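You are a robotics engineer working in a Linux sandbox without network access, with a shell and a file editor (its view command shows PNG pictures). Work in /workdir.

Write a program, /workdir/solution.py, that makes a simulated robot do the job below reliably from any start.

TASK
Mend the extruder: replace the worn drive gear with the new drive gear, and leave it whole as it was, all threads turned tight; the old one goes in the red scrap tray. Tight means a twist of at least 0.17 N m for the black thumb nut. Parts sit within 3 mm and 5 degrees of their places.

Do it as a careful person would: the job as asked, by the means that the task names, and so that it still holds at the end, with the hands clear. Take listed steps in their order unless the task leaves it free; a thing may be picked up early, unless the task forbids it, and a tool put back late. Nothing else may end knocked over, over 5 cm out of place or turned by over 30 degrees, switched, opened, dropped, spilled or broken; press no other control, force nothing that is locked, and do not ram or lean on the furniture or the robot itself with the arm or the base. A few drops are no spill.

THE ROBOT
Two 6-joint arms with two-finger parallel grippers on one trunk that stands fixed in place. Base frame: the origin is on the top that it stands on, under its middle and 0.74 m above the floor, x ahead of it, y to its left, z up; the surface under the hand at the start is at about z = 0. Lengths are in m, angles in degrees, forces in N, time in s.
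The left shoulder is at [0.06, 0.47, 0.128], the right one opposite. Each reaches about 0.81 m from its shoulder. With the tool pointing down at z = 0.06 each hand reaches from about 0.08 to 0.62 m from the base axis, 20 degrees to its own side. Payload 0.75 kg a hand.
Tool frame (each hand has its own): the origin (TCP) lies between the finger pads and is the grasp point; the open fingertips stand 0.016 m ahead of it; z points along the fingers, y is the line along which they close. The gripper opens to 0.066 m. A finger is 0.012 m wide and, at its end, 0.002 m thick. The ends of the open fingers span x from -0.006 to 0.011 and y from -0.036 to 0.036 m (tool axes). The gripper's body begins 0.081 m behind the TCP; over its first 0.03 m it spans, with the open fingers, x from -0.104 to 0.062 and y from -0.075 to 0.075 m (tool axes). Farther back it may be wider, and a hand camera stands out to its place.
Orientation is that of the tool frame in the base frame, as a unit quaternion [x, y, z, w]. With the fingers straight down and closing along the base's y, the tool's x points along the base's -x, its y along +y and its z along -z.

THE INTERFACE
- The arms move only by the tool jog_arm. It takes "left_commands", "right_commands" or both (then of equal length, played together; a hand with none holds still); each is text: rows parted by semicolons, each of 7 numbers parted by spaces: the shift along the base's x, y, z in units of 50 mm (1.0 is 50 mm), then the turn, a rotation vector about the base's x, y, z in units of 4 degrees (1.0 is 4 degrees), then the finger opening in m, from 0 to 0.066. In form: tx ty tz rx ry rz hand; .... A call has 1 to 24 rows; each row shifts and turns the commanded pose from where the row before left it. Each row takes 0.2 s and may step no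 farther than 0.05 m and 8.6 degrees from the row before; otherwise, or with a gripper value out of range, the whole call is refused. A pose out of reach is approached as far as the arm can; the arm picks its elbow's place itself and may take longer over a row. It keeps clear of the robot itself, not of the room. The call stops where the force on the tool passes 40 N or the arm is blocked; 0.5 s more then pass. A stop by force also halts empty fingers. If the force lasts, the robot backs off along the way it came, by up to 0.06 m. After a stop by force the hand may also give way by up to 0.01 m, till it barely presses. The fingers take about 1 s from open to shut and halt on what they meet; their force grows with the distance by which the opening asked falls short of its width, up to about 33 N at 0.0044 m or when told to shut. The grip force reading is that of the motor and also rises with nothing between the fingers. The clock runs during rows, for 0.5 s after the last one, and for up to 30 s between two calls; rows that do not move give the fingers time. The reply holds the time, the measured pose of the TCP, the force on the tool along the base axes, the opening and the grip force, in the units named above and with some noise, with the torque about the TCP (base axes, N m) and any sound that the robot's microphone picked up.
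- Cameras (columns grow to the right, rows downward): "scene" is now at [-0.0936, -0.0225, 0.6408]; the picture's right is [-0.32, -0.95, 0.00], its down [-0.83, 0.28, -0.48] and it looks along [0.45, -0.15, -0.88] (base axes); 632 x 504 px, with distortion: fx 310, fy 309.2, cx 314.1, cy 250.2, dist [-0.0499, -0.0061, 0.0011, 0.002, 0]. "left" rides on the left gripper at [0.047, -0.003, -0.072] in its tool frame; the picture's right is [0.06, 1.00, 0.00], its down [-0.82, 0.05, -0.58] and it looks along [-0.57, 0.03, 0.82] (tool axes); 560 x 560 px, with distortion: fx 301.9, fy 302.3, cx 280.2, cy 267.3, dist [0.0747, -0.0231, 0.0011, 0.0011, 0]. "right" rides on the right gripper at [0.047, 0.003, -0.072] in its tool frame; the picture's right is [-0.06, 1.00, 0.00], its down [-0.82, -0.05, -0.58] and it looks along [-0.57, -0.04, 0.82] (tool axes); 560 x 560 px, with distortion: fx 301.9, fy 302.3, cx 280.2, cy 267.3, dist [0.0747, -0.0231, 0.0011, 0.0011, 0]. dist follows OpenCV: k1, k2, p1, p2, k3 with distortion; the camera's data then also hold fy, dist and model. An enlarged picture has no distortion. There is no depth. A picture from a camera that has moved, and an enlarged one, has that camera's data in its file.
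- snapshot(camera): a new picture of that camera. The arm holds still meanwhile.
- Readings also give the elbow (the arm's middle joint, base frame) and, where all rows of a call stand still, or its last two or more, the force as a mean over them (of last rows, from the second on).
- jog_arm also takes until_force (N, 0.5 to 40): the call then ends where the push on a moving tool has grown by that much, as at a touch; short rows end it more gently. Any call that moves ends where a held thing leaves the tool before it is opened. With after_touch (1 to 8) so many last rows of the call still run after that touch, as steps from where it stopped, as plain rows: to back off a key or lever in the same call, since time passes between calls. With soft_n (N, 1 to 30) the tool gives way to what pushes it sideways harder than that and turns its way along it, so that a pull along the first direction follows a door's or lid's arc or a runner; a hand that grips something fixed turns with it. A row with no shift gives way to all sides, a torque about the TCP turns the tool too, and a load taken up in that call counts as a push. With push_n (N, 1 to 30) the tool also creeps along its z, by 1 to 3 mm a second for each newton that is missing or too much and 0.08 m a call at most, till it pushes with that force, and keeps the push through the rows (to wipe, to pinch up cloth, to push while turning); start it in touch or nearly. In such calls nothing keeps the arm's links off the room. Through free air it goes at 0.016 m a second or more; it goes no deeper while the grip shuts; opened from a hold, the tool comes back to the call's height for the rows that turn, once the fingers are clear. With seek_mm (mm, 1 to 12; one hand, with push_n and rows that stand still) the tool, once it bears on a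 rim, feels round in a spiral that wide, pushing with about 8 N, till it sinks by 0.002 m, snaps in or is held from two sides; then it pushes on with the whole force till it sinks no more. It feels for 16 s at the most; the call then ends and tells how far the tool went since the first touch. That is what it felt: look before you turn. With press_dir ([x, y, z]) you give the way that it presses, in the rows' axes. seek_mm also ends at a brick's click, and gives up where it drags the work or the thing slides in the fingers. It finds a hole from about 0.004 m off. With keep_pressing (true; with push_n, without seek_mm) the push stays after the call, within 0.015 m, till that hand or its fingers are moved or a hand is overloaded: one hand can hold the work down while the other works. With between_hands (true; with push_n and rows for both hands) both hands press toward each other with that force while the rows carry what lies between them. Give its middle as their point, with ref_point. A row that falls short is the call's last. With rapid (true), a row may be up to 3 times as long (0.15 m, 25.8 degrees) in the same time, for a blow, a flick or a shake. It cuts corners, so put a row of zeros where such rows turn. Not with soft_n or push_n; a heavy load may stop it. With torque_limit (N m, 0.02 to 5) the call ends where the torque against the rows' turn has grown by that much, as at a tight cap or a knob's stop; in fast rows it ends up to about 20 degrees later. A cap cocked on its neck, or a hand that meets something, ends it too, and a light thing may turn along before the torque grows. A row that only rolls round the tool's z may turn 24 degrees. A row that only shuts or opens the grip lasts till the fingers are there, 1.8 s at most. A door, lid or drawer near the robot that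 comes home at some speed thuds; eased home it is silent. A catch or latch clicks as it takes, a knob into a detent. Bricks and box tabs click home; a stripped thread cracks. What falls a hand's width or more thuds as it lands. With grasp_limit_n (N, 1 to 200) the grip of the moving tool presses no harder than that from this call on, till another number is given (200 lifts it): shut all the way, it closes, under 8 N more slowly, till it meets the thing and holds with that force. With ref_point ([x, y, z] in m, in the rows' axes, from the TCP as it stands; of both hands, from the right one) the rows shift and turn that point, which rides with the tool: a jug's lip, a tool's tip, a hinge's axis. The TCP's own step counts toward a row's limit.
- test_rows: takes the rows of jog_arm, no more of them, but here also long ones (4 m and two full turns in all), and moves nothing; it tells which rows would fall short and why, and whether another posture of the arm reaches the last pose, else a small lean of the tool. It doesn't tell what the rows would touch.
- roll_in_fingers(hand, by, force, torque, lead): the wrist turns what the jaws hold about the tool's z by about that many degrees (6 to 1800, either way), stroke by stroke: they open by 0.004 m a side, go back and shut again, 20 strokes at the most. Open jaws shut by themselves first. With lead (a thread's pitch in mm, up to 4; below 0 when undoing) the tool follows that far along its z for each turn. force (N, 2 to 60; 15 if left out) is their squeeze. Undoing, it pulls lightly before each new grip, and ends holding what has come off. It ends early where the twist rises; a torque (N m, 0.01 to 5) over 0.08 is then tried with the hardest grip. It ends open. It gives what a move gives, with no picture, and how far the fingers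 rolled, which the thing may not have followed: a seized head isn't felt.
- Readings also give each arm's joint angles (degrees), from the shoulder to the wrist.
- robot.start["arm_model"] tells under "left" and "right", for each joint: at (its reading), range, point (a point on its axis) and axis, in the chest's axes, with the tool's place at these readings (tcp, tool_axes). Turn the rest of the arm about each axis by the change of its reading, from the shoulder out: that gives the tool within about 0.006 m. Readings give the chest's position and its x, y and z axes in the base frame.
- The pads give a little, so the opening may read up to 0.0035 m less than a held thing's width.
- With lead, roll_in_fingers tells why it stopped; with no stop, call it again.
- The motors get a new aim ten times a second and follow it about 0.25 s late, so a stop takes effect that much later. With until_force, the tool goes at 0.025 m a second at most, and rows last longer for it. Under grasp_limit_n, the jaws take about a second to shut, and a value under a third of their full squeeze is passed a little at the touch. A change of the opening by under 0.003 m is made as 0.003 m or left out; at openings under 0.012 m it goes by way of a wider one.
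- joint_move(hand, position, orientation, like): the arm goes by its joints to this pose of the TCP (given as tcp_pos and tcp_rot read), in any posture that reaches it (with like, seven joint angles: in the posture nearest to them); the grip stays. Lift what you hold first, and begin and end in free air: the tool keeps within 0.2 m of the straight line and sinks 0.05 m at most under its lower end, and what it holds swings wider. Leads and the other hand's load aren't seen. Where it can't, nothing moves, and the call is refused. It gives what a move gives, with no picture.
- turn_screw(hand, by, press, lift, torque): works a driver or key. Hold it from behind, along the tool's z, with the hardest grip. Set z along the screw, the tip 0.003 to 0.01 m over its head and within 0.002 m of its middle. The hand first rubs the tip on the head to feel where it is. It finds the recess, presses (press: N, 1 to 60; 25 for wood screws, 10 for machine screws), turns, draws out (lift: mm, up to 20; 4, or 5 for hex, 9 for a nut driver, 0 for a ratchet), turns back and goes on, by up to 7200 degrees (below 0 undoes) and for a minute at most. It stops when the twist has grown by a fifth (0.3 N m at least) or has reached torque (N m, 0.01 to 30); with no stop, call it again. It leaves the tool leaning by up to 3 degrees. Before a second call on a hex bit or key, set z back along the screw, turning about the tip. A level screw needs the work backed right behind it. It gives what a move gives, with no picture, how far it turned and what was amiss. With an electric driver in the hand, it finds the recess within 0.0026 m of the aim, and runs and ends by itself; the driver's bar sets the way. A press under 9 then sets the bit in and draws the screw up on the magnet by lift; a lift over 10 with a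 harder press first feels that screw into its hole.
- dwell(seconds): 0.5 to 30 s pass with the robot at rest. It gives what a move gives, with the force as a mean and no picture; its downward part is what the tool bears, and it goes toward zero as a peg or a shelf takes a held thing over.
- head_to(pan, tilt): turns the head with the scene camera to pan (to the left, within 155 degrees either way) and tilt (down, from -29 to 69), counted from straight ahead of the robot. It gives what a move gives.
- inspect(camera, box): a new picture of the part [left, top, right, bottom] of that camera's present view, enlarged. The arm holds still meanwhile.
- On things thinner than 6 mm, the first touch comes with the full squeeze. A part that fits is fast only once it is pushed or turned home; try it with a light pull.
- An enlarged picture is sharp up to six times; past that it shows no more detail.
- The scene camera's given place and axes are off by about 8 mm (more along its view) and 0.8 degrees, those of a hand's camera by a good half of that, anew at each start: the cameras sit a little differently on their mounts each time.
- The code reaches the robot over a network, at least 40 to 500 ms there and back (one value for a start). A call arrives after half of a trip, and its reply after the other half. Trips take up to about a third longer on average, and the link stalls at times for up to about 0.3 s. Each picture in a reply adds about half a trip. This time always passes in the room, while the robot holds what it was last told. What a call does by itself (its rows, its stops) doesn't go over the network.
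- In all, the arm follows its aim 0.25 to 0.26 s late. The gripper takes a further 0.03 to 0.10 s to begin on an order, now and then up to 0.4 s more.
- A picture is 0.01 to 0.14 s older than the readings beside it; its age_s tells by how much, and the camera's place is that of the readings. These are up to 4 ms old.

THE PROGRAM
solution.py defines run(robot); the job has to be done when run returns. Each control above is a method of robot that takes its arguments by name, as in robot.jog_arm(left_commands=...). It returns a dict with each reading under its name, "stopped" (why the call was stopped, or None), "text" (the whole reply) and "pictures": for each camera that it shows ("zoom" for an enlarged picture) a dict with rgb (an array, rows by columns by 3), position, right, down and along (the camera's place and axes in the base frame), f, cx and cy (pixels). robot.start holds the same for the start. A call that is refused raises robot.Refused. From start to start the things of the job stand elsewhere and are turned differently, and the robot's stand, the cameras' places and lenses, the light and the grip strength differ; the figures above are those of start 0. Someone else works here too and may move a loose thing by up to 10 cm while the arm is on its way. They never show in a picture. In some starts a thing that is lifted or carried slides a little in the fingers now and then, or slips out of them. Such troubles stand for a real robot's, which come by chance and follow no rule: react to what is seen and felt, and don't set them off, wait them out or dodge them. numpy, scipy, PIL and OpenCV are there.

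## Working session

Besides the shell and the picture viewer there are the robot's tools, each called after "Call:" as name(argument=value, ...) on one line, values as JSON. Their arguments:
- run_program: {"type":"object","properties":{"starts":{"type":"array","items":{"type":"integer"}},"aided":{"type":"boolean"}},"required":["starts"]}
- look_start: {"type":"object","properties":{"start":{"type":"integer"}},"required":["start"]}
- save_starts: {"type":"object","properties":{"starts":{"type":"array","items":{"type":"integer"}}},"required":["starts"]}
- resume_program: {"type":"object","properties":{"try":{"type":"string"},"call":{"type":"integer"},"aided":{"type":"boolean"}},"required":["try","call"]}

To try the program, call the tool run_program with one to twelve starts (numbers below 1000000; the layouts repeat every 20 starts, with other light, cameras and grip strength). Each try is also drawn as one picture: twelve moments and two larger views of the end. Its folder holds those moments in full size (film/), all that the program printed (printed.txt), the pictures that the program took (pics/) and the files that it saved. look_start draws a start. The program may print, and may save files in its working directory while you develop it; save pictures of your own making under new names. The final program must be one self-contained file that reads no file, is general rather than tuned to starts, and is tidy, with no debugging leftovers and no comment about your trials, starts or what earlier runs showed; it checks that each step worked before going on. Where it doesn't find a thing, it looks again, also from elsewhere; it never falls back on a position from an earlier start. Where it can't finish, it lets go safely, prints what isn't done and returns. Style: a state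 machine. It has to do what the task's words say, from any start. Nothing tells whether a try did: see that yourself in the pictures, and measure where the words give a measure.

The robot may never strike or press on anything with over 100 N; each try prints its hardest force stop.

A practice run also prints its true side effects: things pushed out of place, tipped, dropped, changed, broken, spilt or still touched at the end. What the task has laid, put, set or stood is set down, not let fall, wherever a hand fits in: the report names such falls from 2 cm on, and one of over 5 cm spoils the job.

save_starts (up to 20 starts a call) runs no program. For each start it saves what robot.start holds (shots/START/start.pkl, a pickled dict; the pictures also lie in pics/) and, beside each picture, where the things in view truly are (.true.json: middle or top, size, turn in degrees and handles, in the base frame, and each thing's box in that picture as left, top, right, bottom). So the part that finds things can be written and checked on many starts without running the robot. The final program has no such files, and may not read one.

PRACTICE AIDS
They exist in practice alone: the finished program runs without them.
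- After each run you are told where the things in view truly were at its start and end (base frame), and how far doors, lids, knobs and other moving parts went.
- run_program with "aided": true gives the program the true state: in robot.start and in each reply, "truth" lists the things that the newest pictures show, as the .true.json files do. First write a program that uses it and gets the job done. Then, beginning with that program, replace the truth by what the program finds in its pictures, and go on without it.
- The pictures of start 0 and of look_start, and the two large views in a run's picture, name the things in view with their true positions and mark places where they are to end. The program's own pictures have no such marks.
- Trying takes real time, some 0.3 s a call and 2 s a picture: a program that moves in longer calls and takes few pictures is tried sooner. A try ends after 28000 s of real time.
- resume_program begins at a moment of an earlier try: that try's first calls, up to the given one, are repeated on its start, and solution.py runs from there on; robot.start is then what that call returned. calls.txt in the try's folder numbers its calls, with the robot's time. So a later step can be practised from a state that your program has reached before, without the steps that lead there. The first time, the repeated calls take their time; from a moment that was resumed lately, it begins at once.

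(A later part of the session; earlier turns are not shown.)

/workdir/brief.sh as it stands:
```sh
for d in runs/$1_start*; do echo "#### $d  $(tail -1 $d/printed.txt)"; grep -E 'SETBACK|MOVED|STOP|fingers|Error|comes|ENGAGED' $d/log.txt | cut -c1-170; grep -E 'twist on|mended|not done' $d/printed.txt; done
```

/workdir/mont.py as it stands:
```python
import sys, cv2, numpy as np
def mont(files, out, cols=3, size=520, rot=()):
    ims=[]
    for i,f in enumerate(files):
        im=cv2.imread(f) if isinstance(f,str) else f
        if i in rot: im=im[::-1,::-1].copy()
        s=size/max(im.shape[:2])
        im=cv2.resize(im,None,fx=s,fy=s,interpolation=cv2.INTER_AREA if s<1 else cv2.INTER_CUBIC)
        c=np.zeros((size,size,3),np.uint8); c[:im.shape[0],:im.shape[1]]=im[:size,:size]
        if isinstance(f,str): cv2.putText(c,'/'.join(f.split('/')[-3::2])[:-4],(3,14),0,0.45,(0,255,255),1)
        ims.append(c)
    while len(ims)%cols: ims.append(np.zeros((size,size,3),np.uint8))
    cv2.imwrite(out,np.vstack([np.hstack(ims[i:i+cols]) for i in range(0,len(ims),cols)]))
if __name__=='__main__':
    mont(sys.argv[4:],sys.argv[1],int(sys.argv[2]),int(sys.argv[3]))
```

```bash
cd /workdir && sh brief.sh 037; grep -v '     mv' runs/037_start2/log.txt | cut -c1-200 | grep -v ' part '
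```

```text
#### runs/037_start0  calls 374 pics 69 cpu 38
  15    38  fingers [-0.18  0.15 -1.86]
  71   156 MOVED extruder [-2. -4.  0.] 1.00 0
  86   182  comes True
 162   340  fingers [-0.33  0.02 -0.41]
 187   385  ENGAGED new gear [-0.   -0.12 22.95 -0.08 -0.05  0.  ]
 201   419 SETBACK the cover is not where it was
 227   468  ENGAGED cover [-0.17  0.09 16.54  0.03  0.   -0.12]
 277   568  ENGAGED thumb nut [-0.09 -0.32  7.93 -0.1  -0.39 -0.  ]
 357   756 STOP stopped in row 17 (right hand): the torque grew by the amount asked; the commanded pose is now the measured one
twist on the nut: 0.42 N m
the extruder is mended
#### runs/037_start1  calls 221 pics 46 cpu 29
  15    38  fingers [-0.32  0.29 -1.41]
  89   168  comes True
 169   314  fingers [-0.27  0.04 -1.55]
 192   349  ENGAGED new gear [ 0.3  -0.39 23.41 -0.21  0.14  0.  ]
 211   392 SETBACK the cover is not where it was
 221   414 SETBACK the cover is not where it was
not done, from this step on: survey
#### runs/037_start2  calls 40 pics 15 cpu 14
  15    38  fingers [-0.6   0.18  0.3 ]
  24    55 STOP stopped in row 1 (right hand): the held thing left the tool; the commanded pose is now the measured one
  24    55 SETBACK the right arm was stopped: stopped in row 1 (right hand): the held thing left the tool; the commanded pose is now the measured one
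  40    84 STOP stopped in row 3 (right hand): the held thing left the tool; the commanded pose is now the measured one
  40    84 SETBACK the right arm was stopped: stopped in row 3 (right hand): the held thing left the tool; the commanded pose is now the measured one
not done, from this step on: survey
#### runs/037_start5  calls 340 pics 52 cpu 30
  16    36  fingers [-0.37  0.12 -1.32]
  70   141 MOVED extruder [-2. -3.  0.] -3.00 1
  89   170  comes True
 161   312  fingers [-0.35 -0.05 -3.92]
 191   359  ENGAGED new gear [ 0.14 -0.16 25.24 -0.23 -0.12 -0.  ]
 243   459  ENGAGED cover [ 0.45 -0.32 18.72  0.19  0.   -0.01]
 283   542 SETBACK the cover does not go down
 300   569  ENGAGED cover [-1.24  1.82 17.75  0.68  0.   -0.11]
 340   652 SETBACK the cover does not go down
not done, from this step on: survey
   0     0 == survey 
   4     8 SAID ['taken']
   5     8  scene [360.78 -30.49   0.   -64.49   0.  ] ([0.366, -0.007, 0.051], -63.0, 0)
   5     8  leaflet [[ 0.48 -0.04  0.  ]] ([0.581, -0.024, 0.133], -93.0, 0)
   5     8 == unscrew 
   7    16  locate 0.69 [ 1.55 24.19 -0.29  1.21  3.38  1.61]
   7    16  cal right 0.61 [374.85 -15.61   0.   -63.97   0.  ] [ 0.27 -0.48  0.57 -3.45 -0.88  1.09  3.36  0.51  1.15  0.1  -0.09  0.03]
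   9    22  locate 0.76 [ 2.96 -6.15  0.15 -0.77  0.04 -0.21]
   9    22  cal right 0.61 [373.46 -16.75   0.   -64.26   0.  ] [ 0.6  -0.63  0.52 -3.56 -1.06  1.66  5.48 -1.53  2.58  0.05  0.31  0.06]
  11    28  locate 0.64 [-0.19  0.47 -0.21  0.31 -0.05  0.04]
  11    28  cal right 0.62 [374.15 -17.2    0.   -64.02   0.  ] [ 0.48 -0.48  0.47 -3.51 -1.12  1.3   5.44 -1.62  1.32  0.06  0.4   0.05]
  14    38  locate 0.78 [ 0.4   0.29  0.76 -0.12 -0.01 -0.3 ]
  14    38  cal right 0.70 [374.72 -15.99   0.   -64.07   0.  ] [ 0.49 -0.21  0.14 -3.47 -1.08  1.27  5.37 -1.44  1.04  0.11  0.38  0.05]
  15    38  fingers [-0.6   0.18  0.3 ]
  15    38  cal right 0.76 [374.96 -15.66   0.   -64.07   0.  ] [ 0.48 -0.08 -0.02 -3.47 -1.04  1.29  5.7  -1.55  0.78  0.1   0.33  0.02]
  15    38  leaflet [[ 0.49 -0.03  0.  ]] ([0.581, -0.024, 0.133], -93.0, 0)
  17    44  locate 0.83 [-0.    0.16  0.38  0.02 -0.06  0.08]
  17    44  height thumb nut 0.20
  19    47  locate 0.80 [ 0.09  0.44  0.07 -0.11  0.33 -0.12]
  22    52  locate 0.73 [ 0.36 -0.05  0.68  0.02  0.23 -0.52]
  22    52  height thumb nut -0.15
  24    55 STOP stopped in row 1 (right hand): the held thing left the tool; the commanded pose is now the measured one
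  24    55 SETBACK the right arm was stopped: stopped in row 1 (right hand): the held thing left the tool; the commanded pose is now the measured one
  24    55 == survey 
  28    63 SAID ['taken']
  29    63  scene [374.91 -15.67   0.   -64.75   0.  ] ([0.366, -0.007, 0.051], -63.0, 0)
  29    63  leaflet [[ 0.49 -0.03  0.  ]] ([0.581, -0.024, 0.133], -93.0, 0)
  29    63 == unscrew 
  31    70  locate 0.81 [ 0.31  0.36  0.43 -0.14  0.2   0.53]
  31    70  height thumb nut -0.11
  33    72  locate 0.77 [ 0.24  0.47  0.5  -0.18  0.29 -0.24]
  36    77  locate 0.75 [ 0.34  0.31  0.44  0.33  0.07 -0.58]
  36    77  height thumb nut -0.19
  40    84 STOP stopped in row 3 (right hand): the held thing left the tool; the commanded pose is now the measured one
  40    84 SETBACK the right arm was stopped: stopped in row 3 (right hand): the held thing left the tool; the commanded pose is now the measured one
```

```bash
cd /workdir && grep -E 'cover|==|spot|SAID' runs/037_start1/log.txt | cut -c1-200 | head -50; echo; grep -E 'cover|==|spot|SAID' runs/037_start0/log.txt | cut -c1-200 | head -40
```

```text
   0     0 == survey 
   4     8 SAID ['taken']
   5     8 == unscrew 
  91   170 == park thumb nut
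  91   170  spot [ 0.12 -0.14  0.  ]
  99   184 == take_off 
 110   204  shut cover 28.80 [-6.64  0.   17.99] [66.03 29.19 73.4   3.92 80.31 -9.9 ]
 117   213  part cover 0.78 [-0.13 -0.14  1.02 -0.35 -0.1  -0.45] ([0.24, -0.008, 0.115], -101.0, 0)
 117   213 == park cover
 117   213  spot [ 0.   -0.18  0.  ]
 120   221  part cover 0.85 [0.01 0.02 0.05 0.04 0.07 0.02] ([-0.005, -0.175, 0.028], -76.0, 1)
 125   229 == take_off 
 144   266 == scrap worn gear
 156   284 == pick_up 
 179   329 == fit new gear
 207   380 == pick_up 
 211   392  part cover 0.14 [-29.1   26.21   0.92   0.05   0.01   2.82] ([-0.077, -0.128, 0.005], -73.0, 0)
 211   392 SETBACK the cover is not where it was
 211   392 == survey 
 216   403 SAID ['taken']
 218   403 == pick_up 
 221   414  part cover 0.07 [-38.43  28.92   1.25   0.06   0.01   2.38] ([-0.081, -0.126, 0.005], -73.0, 0)
 221   414 SETBACK the cover is not where it was

   0     0 == survey 
   4     8 SAID ['taken']
   5     8 == unscrew 
  88   184 == park thumb nut
  88   184  spot [ 0.16 -0.1   0.  ]
  97   202 == take_off 
 109   229  shut cover 29.00 [-6.58  0.   17.68] [ 62.13  37.5   59.5   -2.79  83.01 -10.  ]
 114   236  part cover 0.80 [ 0.12  0.23  1.01 -0.27  0.   -0.12] ([0.317, -0.002, 0.115], -110.0, 0)
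 114   236 == park cover
 114   236  spot [ 0.36 -0.34  0.  ]
 117   244  part cover 0.87 [ 0.01  0.01  0.11 -0.05  0.13  0.02] ([0.359, -0.341, 0.028], -149.0, 1)
 122   254 == take_off 
 140   292 == scrap worn gear
 149   309 == pick_up 
 175   363 == fit new gear
 199   414 == pick_up 
 201   419  part cover 0.00 [0. 0. 0. 0. 0. 0.] ([0.359, -0.337, 0.005], -149.0, 0)
 201   419 SETBACK the cover is not where it was
 201   419 == survey 
 205   429 SAID ['taken']
 206   429 == pick_up 
 208   435  part cover 0.84 [-0.28  0.18 -0.06 -0.5   0.73  0.  ] ([0.359, -0.337, 0.005], -149.0, 0)
 211   440  part cover 0.83 [ 0.41 -0.21  0.21 -0.05  0.03  0.04] ([0.359, -0.337, 0.005], -149.0, 0)
 212   442  shut cover 29.00 [-7.11  0.   17.96] [ 24.93   7.48 124.29  -2.48  48.49  -8.19]
 214   444  part cover 0.86 [ 0.04 -0.05 -0.06 -0.25 -0.05 -0.19] ([0.358, -0.337, 0.026], -149.0, 0)
 214   444 == fit cover
 220   455  part cover 0.76 [ 0.01 -0.03 -0.08  0.03 -0.05  0.01] ([0.316, -0.003, 0.105], -109.0, 0)
 227   468  ENGAGED cover [-0.17  0.09 16.54  0.03  0.   -0.12]
 251   520  lowered cover [ 0.46  0.22  1.78  0.46 -0.29  0.1 ]
 256   528  part cover 0.77 [ 0.02 -0.1   0.21 -0.19  0.04  0.29] ([0.316, -0.003, 0.084], -109.0, 0)
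 256   528  part cover 0.77 [ 0.01 -0.11 -1.77 -0.2   0.04  0.29] ([0.316, -0.003, 0.084], -109.0, 0)
 256   528  part cover 0.77 [ 0.01 -0.12 -3.75 -0.21  0.05  0.28] ([0.316, -0.003, 0.084], -109.0, 0)
 256   528  height cover 0.25
 256   528 == pick_up 
 265   545 == fit thumb nut
 284   585 == tighten 
 370   775 == check 
 373   780  part cover 0.72 [ 0.02 -0.22  0.39 -0.46  0.14  0.34] ([0.317, -0.004, 0.084], -109.0, 0)
 373   780  part cover 0.72 [ 0.02 -0.23 -1.59 -0.47  0.15  0.33] ([0.317, -0.004, 0.084], -109.0, 0)
 373   780  height cover 0.41
```

```bash
cd /workdir && python3 mont.py tmp/m.png 4 470 runs/037_start0/v0201_cover.jpg runs/037_start0/v0208_cover.jpg runs/037_start1/v0211_cover.jpg runs/037_start1/v0221_cover.jpg runs/037_start2/v0019_body.jpg runs/037_start2/v0022_body.jpg runs/037_start5/v02{2,3}*_*.jpg; sed -n '/== fit cover/,$p' runs/037_start5/log.txt | grep -v '     mv' | cut -c1-200 | head -100
```

```text
 218   416 == fit cover
 221   423  locate 0.87 [ 0.16  0.09 -0.94  0.21  0.09 -0.57]
 223   425  locate 0.82 [ 0.16  0.09  0.37  0.09 -0.02 -0.06]
 224   425  part cover 0.73 [ 0.16 -0.27 -1.11 -2.61 -1.73  0.1 ] ([0.275, -0.013, 0.11], -59.0, 3)
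 224   425  held 0.73 [13.18 -0.09 19.12] [ 0.05  0.01 -1.  ] w 28.90
 229   432    settle [ 0.3  -0.22  1.34]
 230   434    push [ 0.48 -0.24 -2.77] F [ 4.6  9.4 11.9] tw 0.03 w 28.90 off [-0.56  0.21 22.78 -0.11  0.29 -0.09]
 231   436    push [ 0.35 -0.44 -3.76] F [ 5.3  9.3 12.1] tw 0.03 w 28.90 off [-0.38  0.44 22.55 -0.04  0.15 -0.06]
 232   438    push [ 0.46 -0.99 -2.95] F [ 3.5  8.5 11.6] tw 0.02 w 28.90 off [-0.47  1.04 21.54  0.15  0.06 -0.02]
 233   440    push [ 0.43 -0.74 -3.14] F [1.3 3.1 8.2] tw -0.06 w 28.90 off [-0.43  0.79 20.71  0.15  0.02 -0.03]
 234   442    push [ 0.26 -0.98 -3.11] F [ 5.3 10.6 13.3] tw 0.00 w 28.90 off [-0.24  1.08 19.88  0.28 -0.06 -0.04]
 235   444    push [ 0.15 -0.99 -3.68] F [ 4.3  9.  10.7] tw 0.01 w 28.90 off [-0.07  1.14 19.63  0.45 -0.23 -0.02]
 236   447    push [ 0.07 -0.97 -3.69] F [-1.7 -0.5 14. ] tw 0.01 w 28.90 off [-0.05  1.15 19.43  0.58 -0.09  0.04]
 239   451    settle [ 0.11 -0.31  1.2 ]
 240   453    push [-0.21  0.88 -0.85] F [1.1 2.7 4.6] tw 0.01 w 28.90 off [ 0.25 -0.94 20.83 -0.05 -0.08  0.12]
 241   454    push [-0.14  0.72 -2.44] F [2.9 5.1 8.4] tw 0.03 w 28.90 off [ 0.19 -0.77 19.26  0.01 -0.12  0.12]
 242   456    push [-0.22  0.62 -3.87] F [ 6.9 11.6 12.8] tw 0.02 w 28.90 off [ 0.31 -0.61 19.14  0.18 -0.21  0.11]
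 243   459    push [-0.41  0.35 -3.54] F [ -8.1 -15.9   9. ] tw -0.05 w 28.90 off [ 0.45 -0.32 18.72  0.19  0.   -0.01]
 243   459  ENGAGED cover [ 0.45 -0.32 18.72  0.19  0.   -0.01]
 244   461    push [-0.43 -0.08 -4.97] F [ 4.7  8.3 14.6] tw -0.01 w 28.90 off [ 0.72 -0.01 18.71  0.19 -0.21 -0.  ]
 245   463    push [-0.66 -0.37 -5.06] F [ 7.5 12.2 14.2] tw 0.05 w 28.90 off [ 0.6   0.14 18.82  0.45 -0.38  0.41]
 246   465    push [-0.65 -0.29 -4.97] F [0.8 4.1 0.7] tw 0.06 w 28.90 off [ 0.99  0.23 18.83  0.31 -0.28 -0.68]
 247   467    push [ 0.28 -0.7  -4.8 ] F [-2.  -1.3  6.3] tw -0.03 w 28.90 off [ 0.11 -0.13 18.72  0.46 -0.09  1.53]
 248   469    push [-1.49 -0.24 -4.94] F [2.9 6.4 3.1] tw -0.05 w 28.90 off [ 0.78  0.15 18.72  0.37 -0.14  0.87]
 249   471    push [-1.93 -0.22 -4.95] F [ 5.4  7.5 12. ] tw -0.01 w 28.90 off [ 0.85  0.42 18.76  0.64 -0.42  0.74]
 250   474    push [-1.26 -0.29 -4.85] F [ 9.8 18.3  7. ] tw 0.05 w 28.90 off [ 0.29 -0.41 18.7   0.62 -0.41  1.04]
 251   476    push [-0.55 -0.03 -4.62] F [-6.2 -8.1 11.9] tw -0.02 w 28.90 off [ 0.84 -0.11 18.39  0.32 -0.07 -0.05]
 252   478    push [-0.01  0.49 -4.81] F [-1.8 -5.8 13.5] tw 0.00 w 28.90 off [ 0.17 -0.27 18.26  0.3  -0.01  1.63]
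 253   479    push [-1.79 -0.07 -5.1 ] F [10.3 17.4  8.1] tw 0.13 w 28.90 off [ 1.41  0.16 18.43  0.38 -0.16 -1.11]
 254   481    push [-1.34 -0.62 -4.85] F [-1.7 -0.8  5.9] tw -0.07 w 28.90 off [ 0.86 -0.1  18.41  0.83 -0.44  0.06]
 255   484    push [ 0.31  0.8  -4.37] F [ -6.8 -11.8  10.8] tw -0.06 w 28.90 off [ 0.15 -0.14 17.84  0.25  0.01  1.35]
 256   486    push [-0.21 -0.07 -5.03] F [ 2.5  5.4 11.2] tw 0.05 w 28.90 off [ 0.65  0.18 17.9   0.31 -0.31  0.5 ]
 257   487    push [-0.55 -1.   -4.99] F [-3.2 -4.2  4.2] tw -0.02 w 28.90 off [ 0.27  0.19 18.02  0.86 -0.43  1.49]
 258   489    push [-0.6  -0.14 -5.03] F [ 7.  12.4  5.6] tw 0.06 w 28.90 off [ 1.29  0.59 18.16  0.63 -0.24 -1.99]
 259   492    push [-1.93  0.15 -4.82] F [5.3 8.4 2.3] tw -0.05 w 28.90 off [ 0.69  0.37 18.06  0.47 -0.22 -0.94]
 260   494    push [-0.01  0.04 -4.68] F [ -5.8 -12.    9.2] tw 0.02 w 28.90 off [ 0.93  0.39 17.83  0.36  0.09 -1.96]
 261   496    push [-0.09  0.3  -5.14] F [2.4 4.5 1. ] tw 0.03 w 28.90 off [ 0.11  0.21 18.05  0.38 -0.02  0.78]
 262   497    push [ 0.53 -1.71 -4.83] F [ 5.2 14.2 15.1] tw -0.02 w 28.90 off [ 0.75  0.48 18.03  0.78 -0.17 -0.8 ]
 263   499    push [-0.35 -0.7  -4.68] F [ -6.  -13.8   9.3] tw -0.06 w 28.90 off [ 0.25  0.3  17.84  0.58 -0.01  0.29]
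 264   501    push [-0.39 -1.16 -4.95] F [ 9.3 17.4  8.5] tw 0.11 w 28.90 off [ 0.97  0.   17.85  0.29 -0.07 -1.77]
 265   504    push [ 1.15 -0.59 -4.92] F [-2.1  1.1 -0.2] tw -0.04 w 28.90 off [ 0.65 -0.25 17.84  0.31 -0.01 -0.93]
 266   506    push [-0.53 -0.93 -4.94] F [ 6.1 12.6  4.2] tw -0.03 w 28.90 off [ 0.02 -0.53 17.82  0.27 -0.16  0.74]
 267   508    push [-0.85 -0.19 -4.75] F [ 8.2 15.4  6.9] tw 0.03 w 28.90 off [-0.49 -0.65 17.58  0.32 -0.44  1.98]
 268   510    push [ 0.19 -0.43 -5.03] F [ 7.  16.2  7.7] tw -0.01 w 28.90 off [ 0.15  0.08 17.7   0.35  0.12  0.69]
 269   512    push [ 2.11 -0.39 -4.66] F [ -6.3 -10.8  12.4] tw 0.22 w 28.90 off [ 1.32  0.8  17.46  0.39  0.14 -2.21]
 270   514    push [ 0.49 -0.03 -4.68] F [ -8.6 -16.    9.3] tw -0.10 w 28.90 off [ 0.9   0.75 17.17  0.11  0.08 -0.6 ]
 271   516    push [-1.19 -0.17 -5.13] F [ 4.6  7.2 12.8] tw -0.01 w 28.90 off [-0.41  0.61 17.38  0.52 -0.25  2.06]
 272   518    push [-0.3  -2.75 -4.86] F [ 6.8 16.1 14.4] tw 0.06 w 28.90 off [ 0.49  0.77 17.34  0.56 -0.21 -1.63]
 273   520    push [-0.26  0.42 -4.59] F [ -8.6 -17.1   9.8] tw 0.00 w 28.90 off [-0.01  0.7  16.95  0.08  0.04  0.3 ]
 274   522    push [-0.91 -0.76 -5.22] F [ 8.4 17.8  9.1] tw 0.01 w 28.90 off [ 0.36  1.01 17.29  0.6  -0.06 -0.52]
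 275   525    push [ 0.89 -1.37 -4.56] F [-1.8 -2.9 12.9] tw 0.03 w 28.90 off [-0.11  0.8  16.95  0.56 -0.21  0.56]
 276   527    push [-0.04 -1.62 -5.12] F [ 8.3 18.2  7.5] tw 0.07 w 28.90 off [ 0.18  0.91 17.14  0.4  -0.18 -0.58]
 277   529    push [ 0.3  -1.76 -4.93] F [ 6.9 17.3  6.3] tw 0.12 w 28.90 off [ 0.2   0.89 17.15  0.42 -0.08 -0.92]
 278   532    push [-0.72 -1.57 -4.87] F [ 8.1 14.8  5.6] tw -0.01 w 28.90 off [ 0.06  0.82 17.07  0.27 -0.01 -0.51]
 279   534    push [ 1.29 -0.49 -4.83] F [-6.1 -9.1 12.5] tw 0.02 w 28.90 off [ 0.26  0.94 16.98  0.35  0.08 -0.89]
 280   536    push [ 1.22 -1.61 -5.05] F [ 4.5 11.9 14.4] tw -0.01 w 28.90 off [-0.34  1.15 17.17  0.56  0.1  -1.68]
 281   538    push [-0.01 -0.63 -4.85] F [ 7.3 14.5  6.8] tw -0.04 w 28.90 off [-1.07  0.95 17.11  0.53 -0.19  0.58]
 282   540    push [ 1.19 -1.8  -5.03] F [ 6.7 16.7  6.9] tw 0.00 w 28.90 off [-1.11  0.65 17.26  0.61 -0.13  1.06]
 283   542    push [-1.43 -0.55 -4.84] F [5.5 7.8 2.2] tw 0.00 w 28.90 off [-1.15  0.72 17.18  0.4   0.01 -0.07]
 283   542 SETBACK the cover does not go down
 283   542 == survey cover
 287   549 SAID ['taken']
 288   549  scene [276.52 -23.65   0.   -60.12   0.  ] ([0.277, -0.017, 0.051], -60.0, 0)
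 288   549  leaflet [[ 0.44 -0.11  0.01]] ([0.539, -0.108, 0.133], -94.0, 0)
 288   549 == fit cover
 290   556  locate 0.85 [-0.23 -0.13 -0.64  0.19  0.15 -0.58]
 292   558  locate 0.80 [ 0.15  0.08  0.32  0.11 -0.01 -0.03]
 293   558  part cover 0.33 [ 0.76 -1.75  1.58 -2.06 -3.04  1.87] ([0.278, -0.018, 0.109], -60.0, 18)
 293   558  held 0.33 [13.18 -0.09 19.12] [ 0.05  0.01 -1.  ] w 28.90
 298   565    settle [ 0.22 -0.23  1.22]
 299   567    push [ 0.68 -1.02  1.23] F [ 3.2  4.9 10.3] tw 0.07 w 28.90 off [-0.67  1.1  18.82  0.24  0.03 -0.06]
 300   569    push [ 1.26 -1.59 -2.78] F [ 6.8 14.9 11.9] tw 0.02 w 28.90 off [-1.24  1.82 17.75  0.68  0.   -0.11]
 300   569  ENGAGED cover [-1.24  1.82 17.75  0.68  0.   -0.11]
 301   571    push [ 0.66 -1.11 -4.85] F [ 6.   9.7 11.7] tw 0.05 w 28.90 off [-1.12  1.88 17.77  0.79 -0.06 -0.12]
 302   573    push [ 0.43 -1.27 -4.89] F [ 8.9 17.8  5.8] tw -0.04 w 28.90 off [-0.94  1.87 17.83  0.92 -0.23 -0.1 ]
 303   575    push [ 0.68 -0.75 -4.65] F [ -6.  -12.7   7.8] tw 0.02 w 28.90 off [-0.91  1.97 17.65  0.92 -0.21 -0.29]
 304   577    push [ 0.53 -1.   -4.83] F [-0.5 -4.2 11.8] tw 0.17 w 28.90 off [-0.51  2.24 17.62  0.76 -0.31 -1.46]
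 305   579    push [ 0.24 -0.94 -4.96] F [-2.7 -7.2  1.5] tw 0.04 w 28.90 off [-0.3   2.25 17.71  0.78 -0.32 -1.57]
 306   582    push [ 0.2  -0.76 -4.59] F [ -7.3 -14.8   6.7] tw -0.15 w 28.90 off [-0.39  2.61 17.43  0.79 -0.37 -0.37]
 307   583    push [-0.19 -0.75 -4.88] F [ -3.9 -11.8  10. ] tw -0.11 w 28.90 off [-0.36  2.71 17.46  0.84 -0.29 -0.04]
 308   585    push [-0.43 -0.63 -5.07] F [ 8.  13.4  5. ] tw 0.00 w 28.90 off [-0.5   2.52 17.64  0.7  -0.39 -0.43]
 309   588    push [ 0.86 -2.32 -4.59] F [ 9.2 18.9  5.7] tw -0.05 w 28.90 off [-1.46  1.57 17.41  1.11 -0.46  2.48]
 310   590    push [-0.13 -0.95 -5.01] F [ 4.   3.3 -1.8] tw -0.01 w 28.90 off [-0.63  2.03 17.57  0.83 -0.22 -1.15]
 311   592    push [-0.3  -1.   -4.73] F [-2.  -3.2  3.9] tw -0.07 w 28.90 off [-1.01  1.93 17.43  0.75 -0.34  1.47]
 312   594    push [ 0.5  -1.34 -4.77] F [-3.8 -6.9 11.3] tw 0.03 w 28.90 off [-0.99  1.95 17.36  0.84 -0.17  1.45]
 313   596    push [ 0.2  -2.09 -4.74] F [ 4.4  8.2 19.5] tw 0.19 w 28.90 off [-0.34  2.38 17.26  0.83 -0.17 -0.51]
 314   598    push [ 0.35 -0.8  -4.71] F [ -6.7 -13.5   8.7] tw 0.01 w 28.90 off [-0.17  2.33 17.12  0.82 -0.24 -0.98]
 315   600    push [ 0.18 -0.23 -4.88] F [ -7.1 -16.5   9. ] tw 0.11 w 28.90 off [-0.11  2.39 17.13  0.71 -0.19 -0.87]
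 316   602    push [ 0.6  -2.33 -4.92] F [ 9.2 18.3  5.9] tw -0.09 w 28.90 off [-1.53  1.52 17.25  1.09 -0.34  2.35]
 317   604    push [ 1.44 -1.3  -4.82] F [ -7.3 -11.   -2.2] tw -0.13 w 28.90 off [-0.92  1.85 17.24  0.9  -0.19 -0.6 ]
 318   606    push [-1.38 -1.71 -4.99] F [11.  17.   6.6] tw 0.02 w 28.90 off [-1.26  1.84 17.33  0.73 -0.47  0.13]
 319   608    push [ 0.48 -2.16 -4.76] F [ 7.7 17.1  6.7] tw -0.02 w 28.90 off [-1.69  1.45 17.26  0.88 -0.19  1.58]
 320   611    push [ 0.44 -1.81 -4.91] F [ 5.9 11.   0.8] tw 0.17 w 28.90 off [-1.14  1.73 17.34  0.89 -0.23  0.21]
 321   613    push [-0.13 -0.5  -4.68] F [ -5.7 -15.1   7.9] tw 0.13 w 28.90 off [-1.3   1.75 17.14  0.84 -0.45  1.31]
 322   615    push [ 1.06 -1.39 -5.08] F [ 7.  15.6  6.5] tw -0.05 w 28.90 off [-0.04  2.28 17.34  0.68 -0.29 -1.3 ]
 323   617    push [ 1.01 -0.84 -4.8 ] F [ -9.5 -15.5   6.9] tw -0.19 w 28.90 off [-0.4   2.09 17.26  0.65 -0.24  0.82]
 324   618    push [-0.35 -1.49 -4.86] F [-0.2 -0.8 14.3] tw 0.15 w 28.90 off [-0.35  2.27 17.22  0.63 -0.23  0.75]
 325   621    push [-0.22 -1.49 -5.04] F [-4.1 -9.2 -0.5] tw -0.08 w 28.90 off [-1.31  1.33 17.43  1.03 -0.47  1.34]
 326   623    push [-0.93 -1.51 -4.92] F [ 6.1 10.5  0. ] tw -0.02 w 28.90 off [-1.39  1.23 17.5   1.   -0.55  1.29]
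 327   625    push [ 0.45 -1.09 -5.01] F [ 3.2  2.3 -2.3] tw 0.02 w 28.90 off [-0.69  1.74 17.64  0.76 -0.33 -0.79][ WARN:0@0.069] global loadsave.cpp:275 findDecoder imread_('runs/037_start5/v023*_*.jpg'): can't open/read file: check file path/integrity
Traceback (most recent call last):
  File "/workdir/mont.py", line 15, in <module>
    mont(sys.argv[4:],sys.argv[1],int(sys.argv[2]),int(sys.argv[3]))
    ~~~~^^^^^^^^^^^^^^^^^^^^^^^^^^^^^^^^^^^^^^^^^^^^^^^^^^^^^^^^^^^^
  File "/workdir/mont.py", line 7, in mont
    s=size/max(im.shape[:2])
               ^^^^^^^^
AttributeError: 'NoneType' object has no attribute 'shape'
```

View /workdir/tmp/m.png

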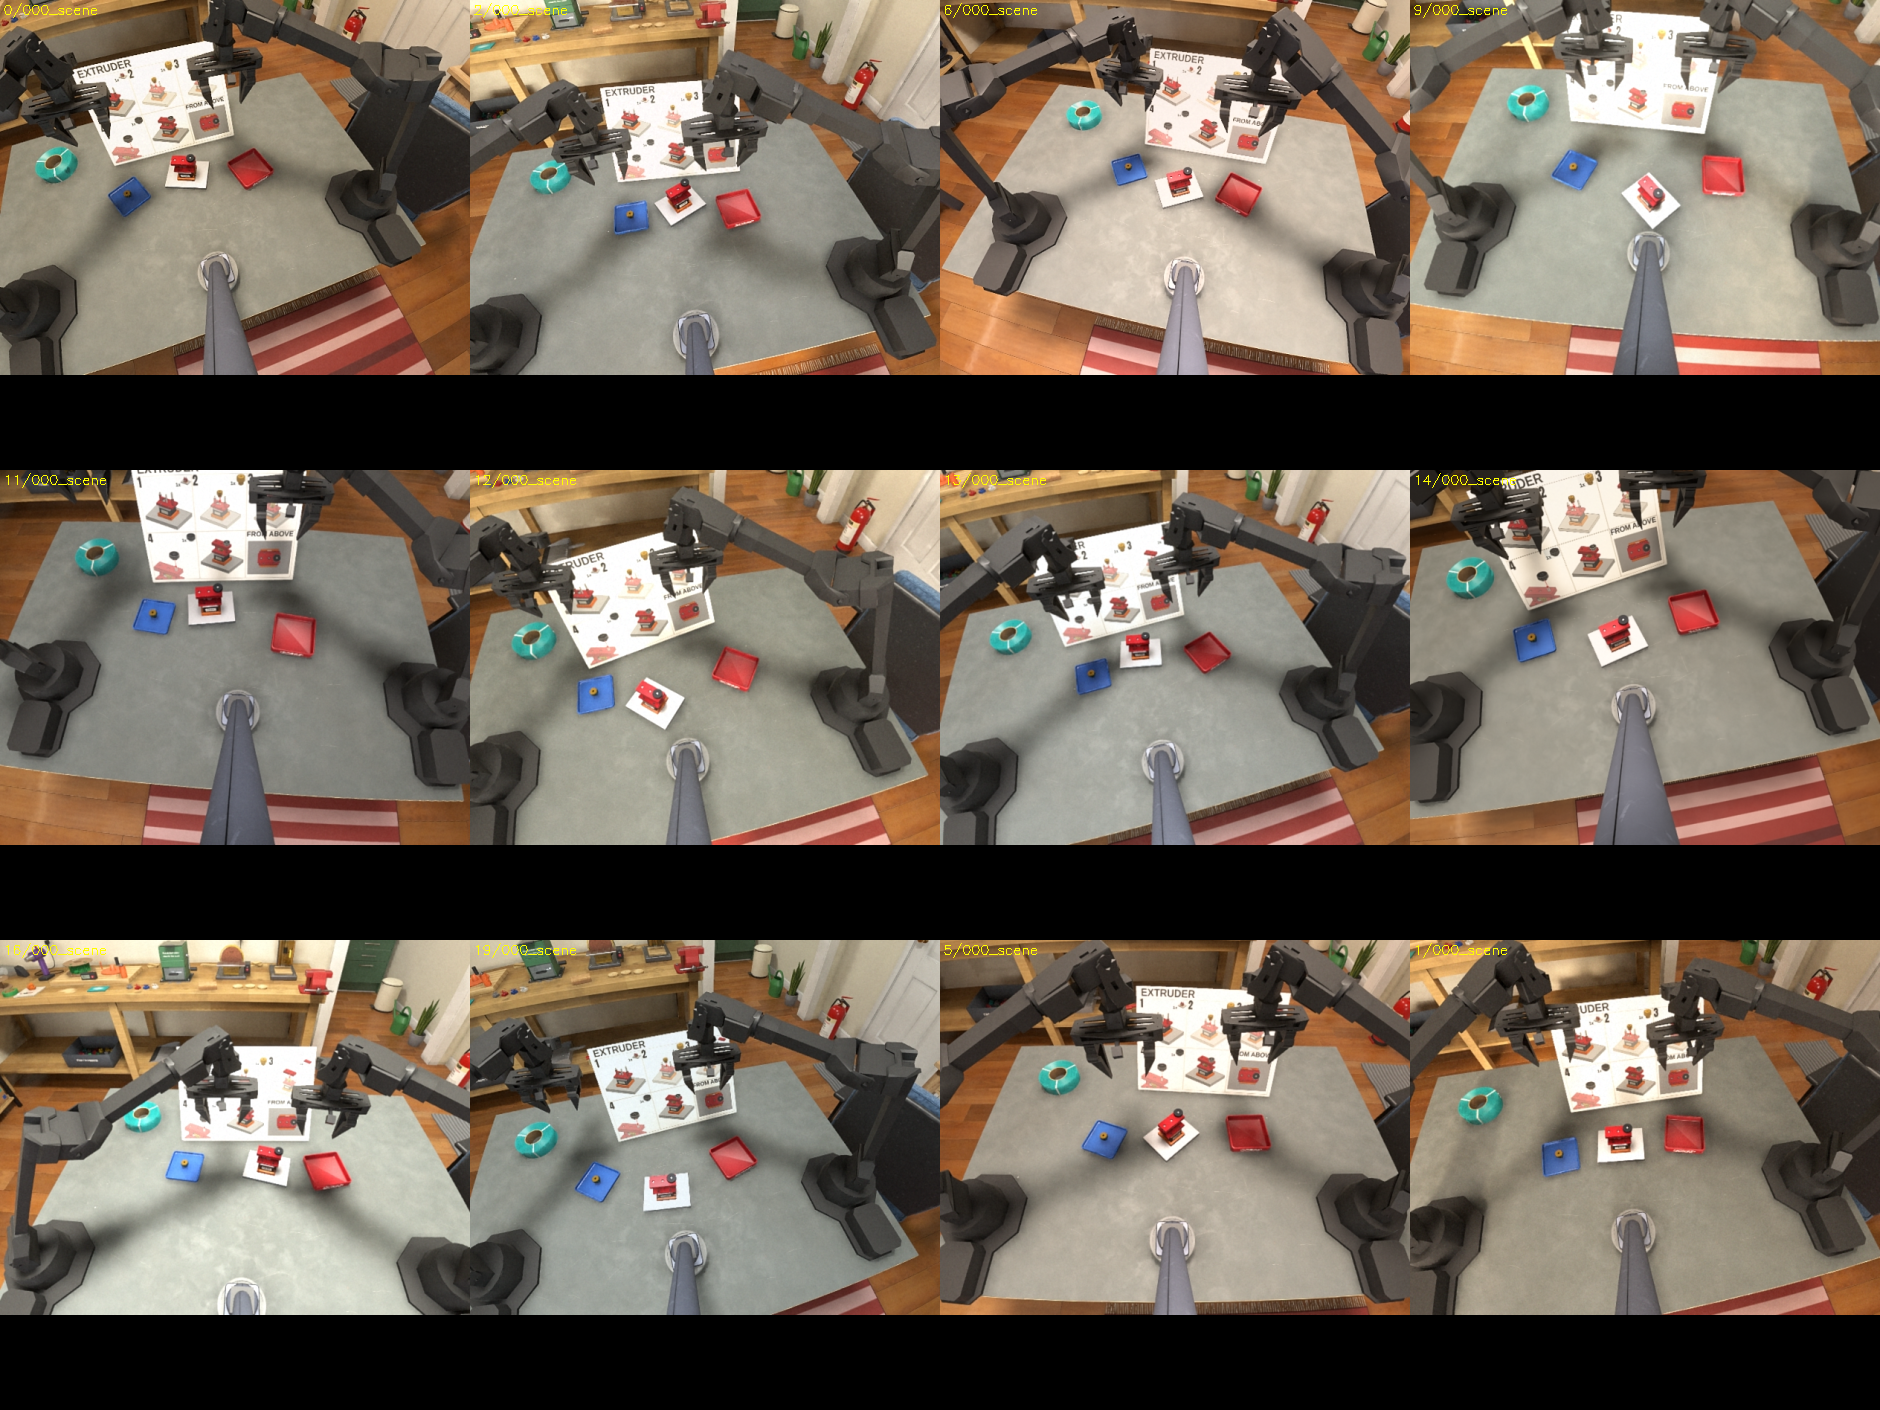

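View /workdir/runs/037_start1/film.png

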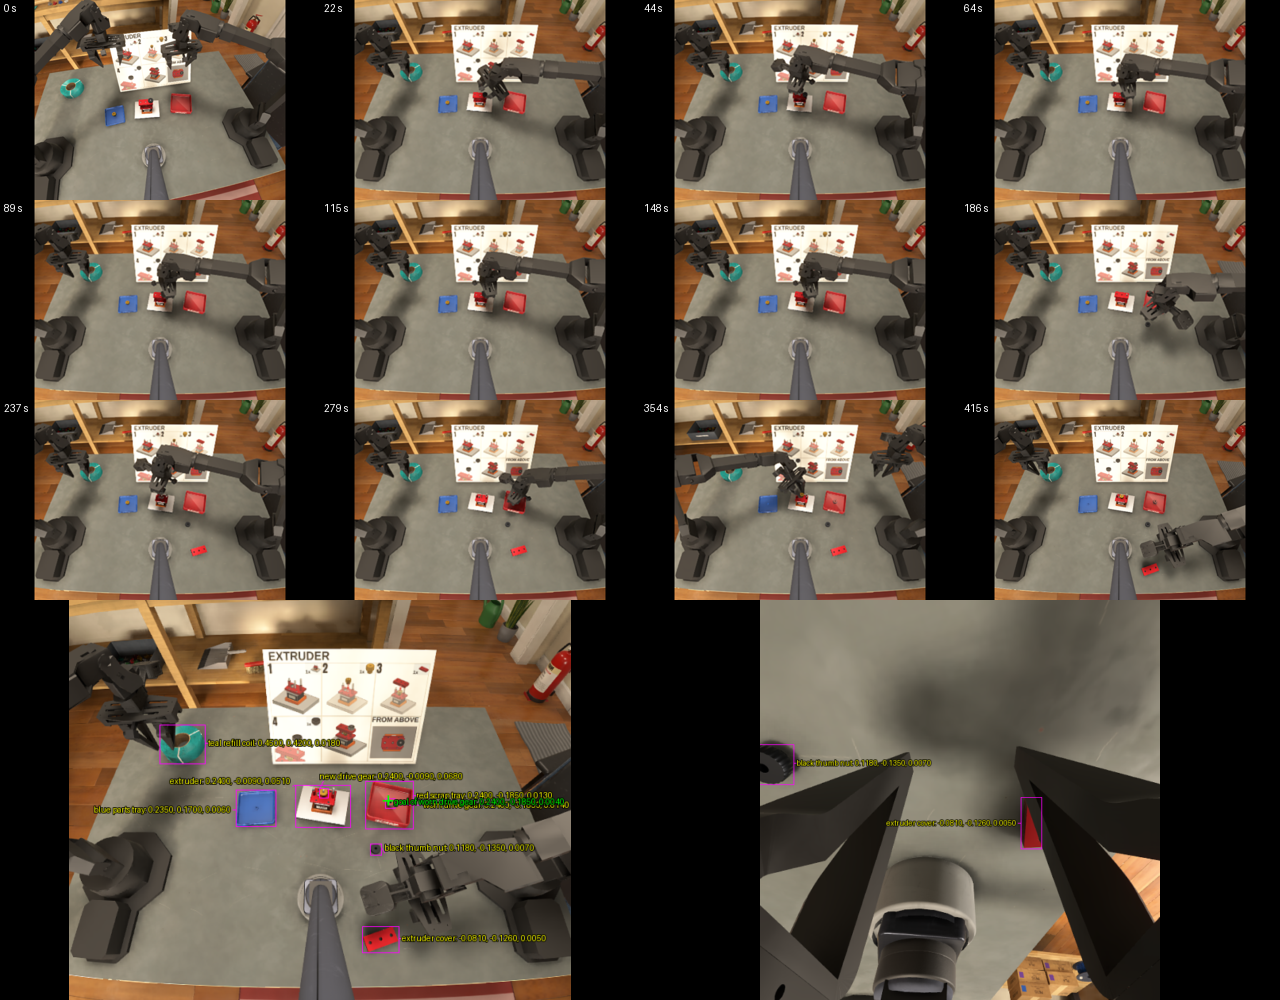

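```bash
cd /workdir && python3 mont.py tmp/m.png 4 400 runs/037_start0/v0201_cover.jpg runs/037_start0/v0208_cover.jpg runs/037_start2/v0019_body.jpg runs/037_start2/v0022_body.jpg runs/037_start5/v0223_body.jpg runs/037_start5/v0224_cover.jpg runs/037_start5/v0293_cover.jpg runs/037_start5/v0217_cover.jpg; sed -n '/ 207 .*== pick_up/,/== fit cover/p' runs/037_start5/log.txt | cut -c1-200; sed -n '/== fit cover/,/lowered/p' runs/037_start0/log.txt | cut -c1-200; sed -n 20,26p runs/037_start2/calls.txt | cut -c1-400
```

```text
 207   394 == pick_up 
 210   406  part cover 0.86 [-0.02  0.68 -0.28  0.16  0.32  0.09] ([0.001, -0.178, 0.005], -29.0, 0)
 214   413    settle [-0.06  0.64 -0.37]
 215   413  part cover 0.79 [ 0.21 -0.26  0.31  0.06  0.14  0.04] ([0.001, -0.178, 0.005], -29.0, 0)
 215   413    settle [ 0.21  0.38 -0.1 ]
 216   414  shut cover 28.90 [13.47  0.   17.93] [100.38   1.97 131.44   1.1   43.94 131.6 ]
 218   416  part cover 0.79 [-0.06 -0.06 -0.08 -0.08  0.    0.01] ([0.002, -0.177, 0.027], -29.0, 1)
 218   416  held 0.79 [13.49 -0.08 18.  ] [-0.01  0.01 -1.  ] w 28.90
 218   416 == fit cover
 214   444 == fit cover
 217   452  locate 0.72 [ 0.21  0.24 -0.6   0.36 -0.28 -1.1 ]
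 219   455  locate 0.77 [-0.1  -0.53  0.01  1.91 -0.54 -0.03]
 220   455  part cover 0.76 [ 0.01 -0.03 -0.08  0.03 -0.05  0.01] ([0.316, -0.003, 0.105], -109.0, 0)
 220   455  held 0.76 [-7.1  -0.08 18.1 ] [-0.    0.01 -1.  ] w 29.00
 225   464    settle [0.17 0.24 1.59]
 226   466    push [0.05 0.34 1.04] F [ 6.7 13.6  3.5] tw -0.01 w 29.00 off [-0.06 -0.37 18.82 -0.1   0.06 -0.04]
 227   468    push [ 0.18 -0.08 -1.72] F [ 6.1 11.1  3.2] tw -0.03 w 29.00 off [-0.17  0.09 16.54  0.03  0.   -0.12]
 227   468  ENGAGED cover [-0.17  0.09 16.54  0.03  0.   -0.12]
 228   470    push [ 0.06 -0.05 -2.97] F [2.5 4.2 1. ] tw 0.02 w 29.00 off [-0.11  0.12 14.53  0.11 -0.08 -0.11]
 229   472    push [-0.2  -0.25 -2.37] F [ 6.3 10.   3.2] tw 0.02 w 29.00 off [ 0.21  0.36 11.93  0.22 -0.24 -0.11]
 230   473    push [ 0.09 -0.14 -2.18] F [ 1.6  4.6 -0.2] tw -0.03 w 29.00 off [-0.09  0.25  9.15  0.22 -0.24 -0.08]
 231   476    push [ 0.83 -0.07 -3.2 ] F [2.  5.4 2.1] tw -0.01 w 29.00 off [-0.89  0.18  7.38  0.23 -0.02 -0.12]
 232   478    push [ 0.55 -0.07 -1.52] F [ 6.8 14.4  3.1] tw 0.00 w 29.00 off [-0.57  0.2   3.94  0.3  -0.16 -0.11]
 233   480    push [ 0.55 -0.06 -4.86] F [ -7.5 -11.9  -4.6] tw 0.01 w 29.00 off [-0.57  0.19  3.85  0.29 -0.16 -0.11]
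 234   483    push [ 0.9   0.18 -3.56] F [-1.6 -2.5  6. ] tw -0.01 w 29.00 off [-0.44 -0.04  2.45  0.29 -0.17 -0.13]
 235   485    push [ 0.46  0.22 -5.02] F [ -6.  -11.1  -3.6] tw 0.01 w 29.00 off [-0.48 -0.1   2.56  0.26 -0.15 -0.13]
 236   487    push [ 0.8   0.06 -4.93] F [ 1.5  3.8 -2.8] tw -0.03 w 29.00 off [-0.39 -0.06  2.53  0.25 -0.25 -0.17]
 237   490    push [ 0.29 -0.29 -4.93] F [ 4.2  9.  -3. ] tw 0.03 w 29.00 off [-0.19 -0.18  2.53  0.55 -0.09 -0.65]
 238   492    push [ 0.08  0.64 -5.1 ] F [ 2.5  3.3 -3.6] tw 0.02 w 29.00 off [-0.17 -0.14  2.71  0.53 -0.13 -1.39]
 239   495    push [ 0.62 -0.24 -4.81] F [ 3.3  5.4 -3.5] tw -0.04 w 29.00 off [-0.43  0.02  2.59  0.46 -0.16  0.11]
 240   497    push [-0.84  1.23 -4.82] F [ -7.8 -17.8   1.6] tw -0.14 w 29.00 off [-0.09  0.12  2.46  0.35 -0.25  0.44]
 241   499    push [ 1.32 -0.37 -4.84] F [ 7.9 19.6  2.7] tw 0.15 w 29.00 off [ 0.04  0.29  2.4   0.45 -0.07 -1.59]
 242   501    push [ 0.68 -0.78 -4.8 ] F [-2.1 -2.5  6.2] tw -0.02 w 29.00 off [ 0.06  0.33  2.37  0.57 -0.04 -1.55]
 243   503    push [ 0.4   0.07 -4.68] F [ -8.7 -13.8   1.2] tw -0.10 w 29.00 off [ 0.08  0.28  2.25  0.37 -0.39  0.89]
 244   505    push [ 0.6   0.11 -4.75] F [ 6.2 10.3  0.1] tw -0.07 w 29.00 off [ 0.06  0.32  2.28  0.17 -0.15  0.35]
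 245   507    push [-0.58 -1.76 -4.7 ] F [4.4 7.8 2.5] tw 0.07 w 29.00 off [ 0.37  0.55  2.3   0.61 -0.34 -0.  ]
 246   510    push [ 0.66 -0.54 -4.74] F [ 7.6 17.2  0.5] tw 0.02 w 29.00 off [-0.38 -0.02  2.3   0.44 -0.13 -0.38]
 247   512    push [ 1.13 -1.1  -4.53] F [-6.3 -9.8  3.5] tw 0.44 w 29.00 off [-0.08 -0.07  2.1   0.54 -0.02 -1.74]
 248   514    push [ 0.26  1.15 -4.53] F [-1.4 -4.8  7.2] tw -0.21 w 29.00 off [-0.36  0.32  2.08  0.34 -0.19 -0.6 ]
 249   516    push [ 0.3   0.8  -4.72] F [ -9.2 -17.    1.6] tw 0.07 w 29.00 off [ 0.24  0.2   2.28  0.37 -0.15  0.66]
 250   518    push [-0.84 -1.02 -4.62] F [11.  18.1  0.4] tw -0.19 w 29.00 off [ 0.19  0.25  2.17  0.32 -0.23  0.79]
 251   520    push [-1.17  0.4  -4.21] F [-2.5 -3.8  5.5] tw 0.08 w 29.00 off [ 0.46  0.22  1.78  0.46 -0.29  0.1 ]
 251   520  lowered cover [ 0.46  0.22  1.78  0.46 -0.29  0.1 ]
20 49.2 s jog_arm
21 52.2 s jog_arm
22 52.3 s inspect
23 54.3 s jog_arm
24 55.4 s jog_arm
25 57.3 s jog_arm
26 62.1 s jog_arm[ WARN:0@0.042] global loadsave.cpp:275 findDecoder imread_('runs/037_start5/v0217_cover.jpg'): can't open/read file: check file path/integrity
Traceback (most recent call last):
  File "/workdir/mont.py", line 15, in <module>
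    mont(sys.argv[4:],sys.argv[1],int(sys.argv[2]),int(sys.argv[3]))
    ~~~~^^^^^^^^^^^^^^^^^^^^^^^^^^^^^^^^^^^^^^^^^^^^^^^^^^^^^^^^^^^^
  File "/workdir/mont.py", line 7, in mont
    s=size/max(im.shape[:2])
               ^^^^^^^^
AttributeError: 'NoneType' object has no attribute 'shape'
```

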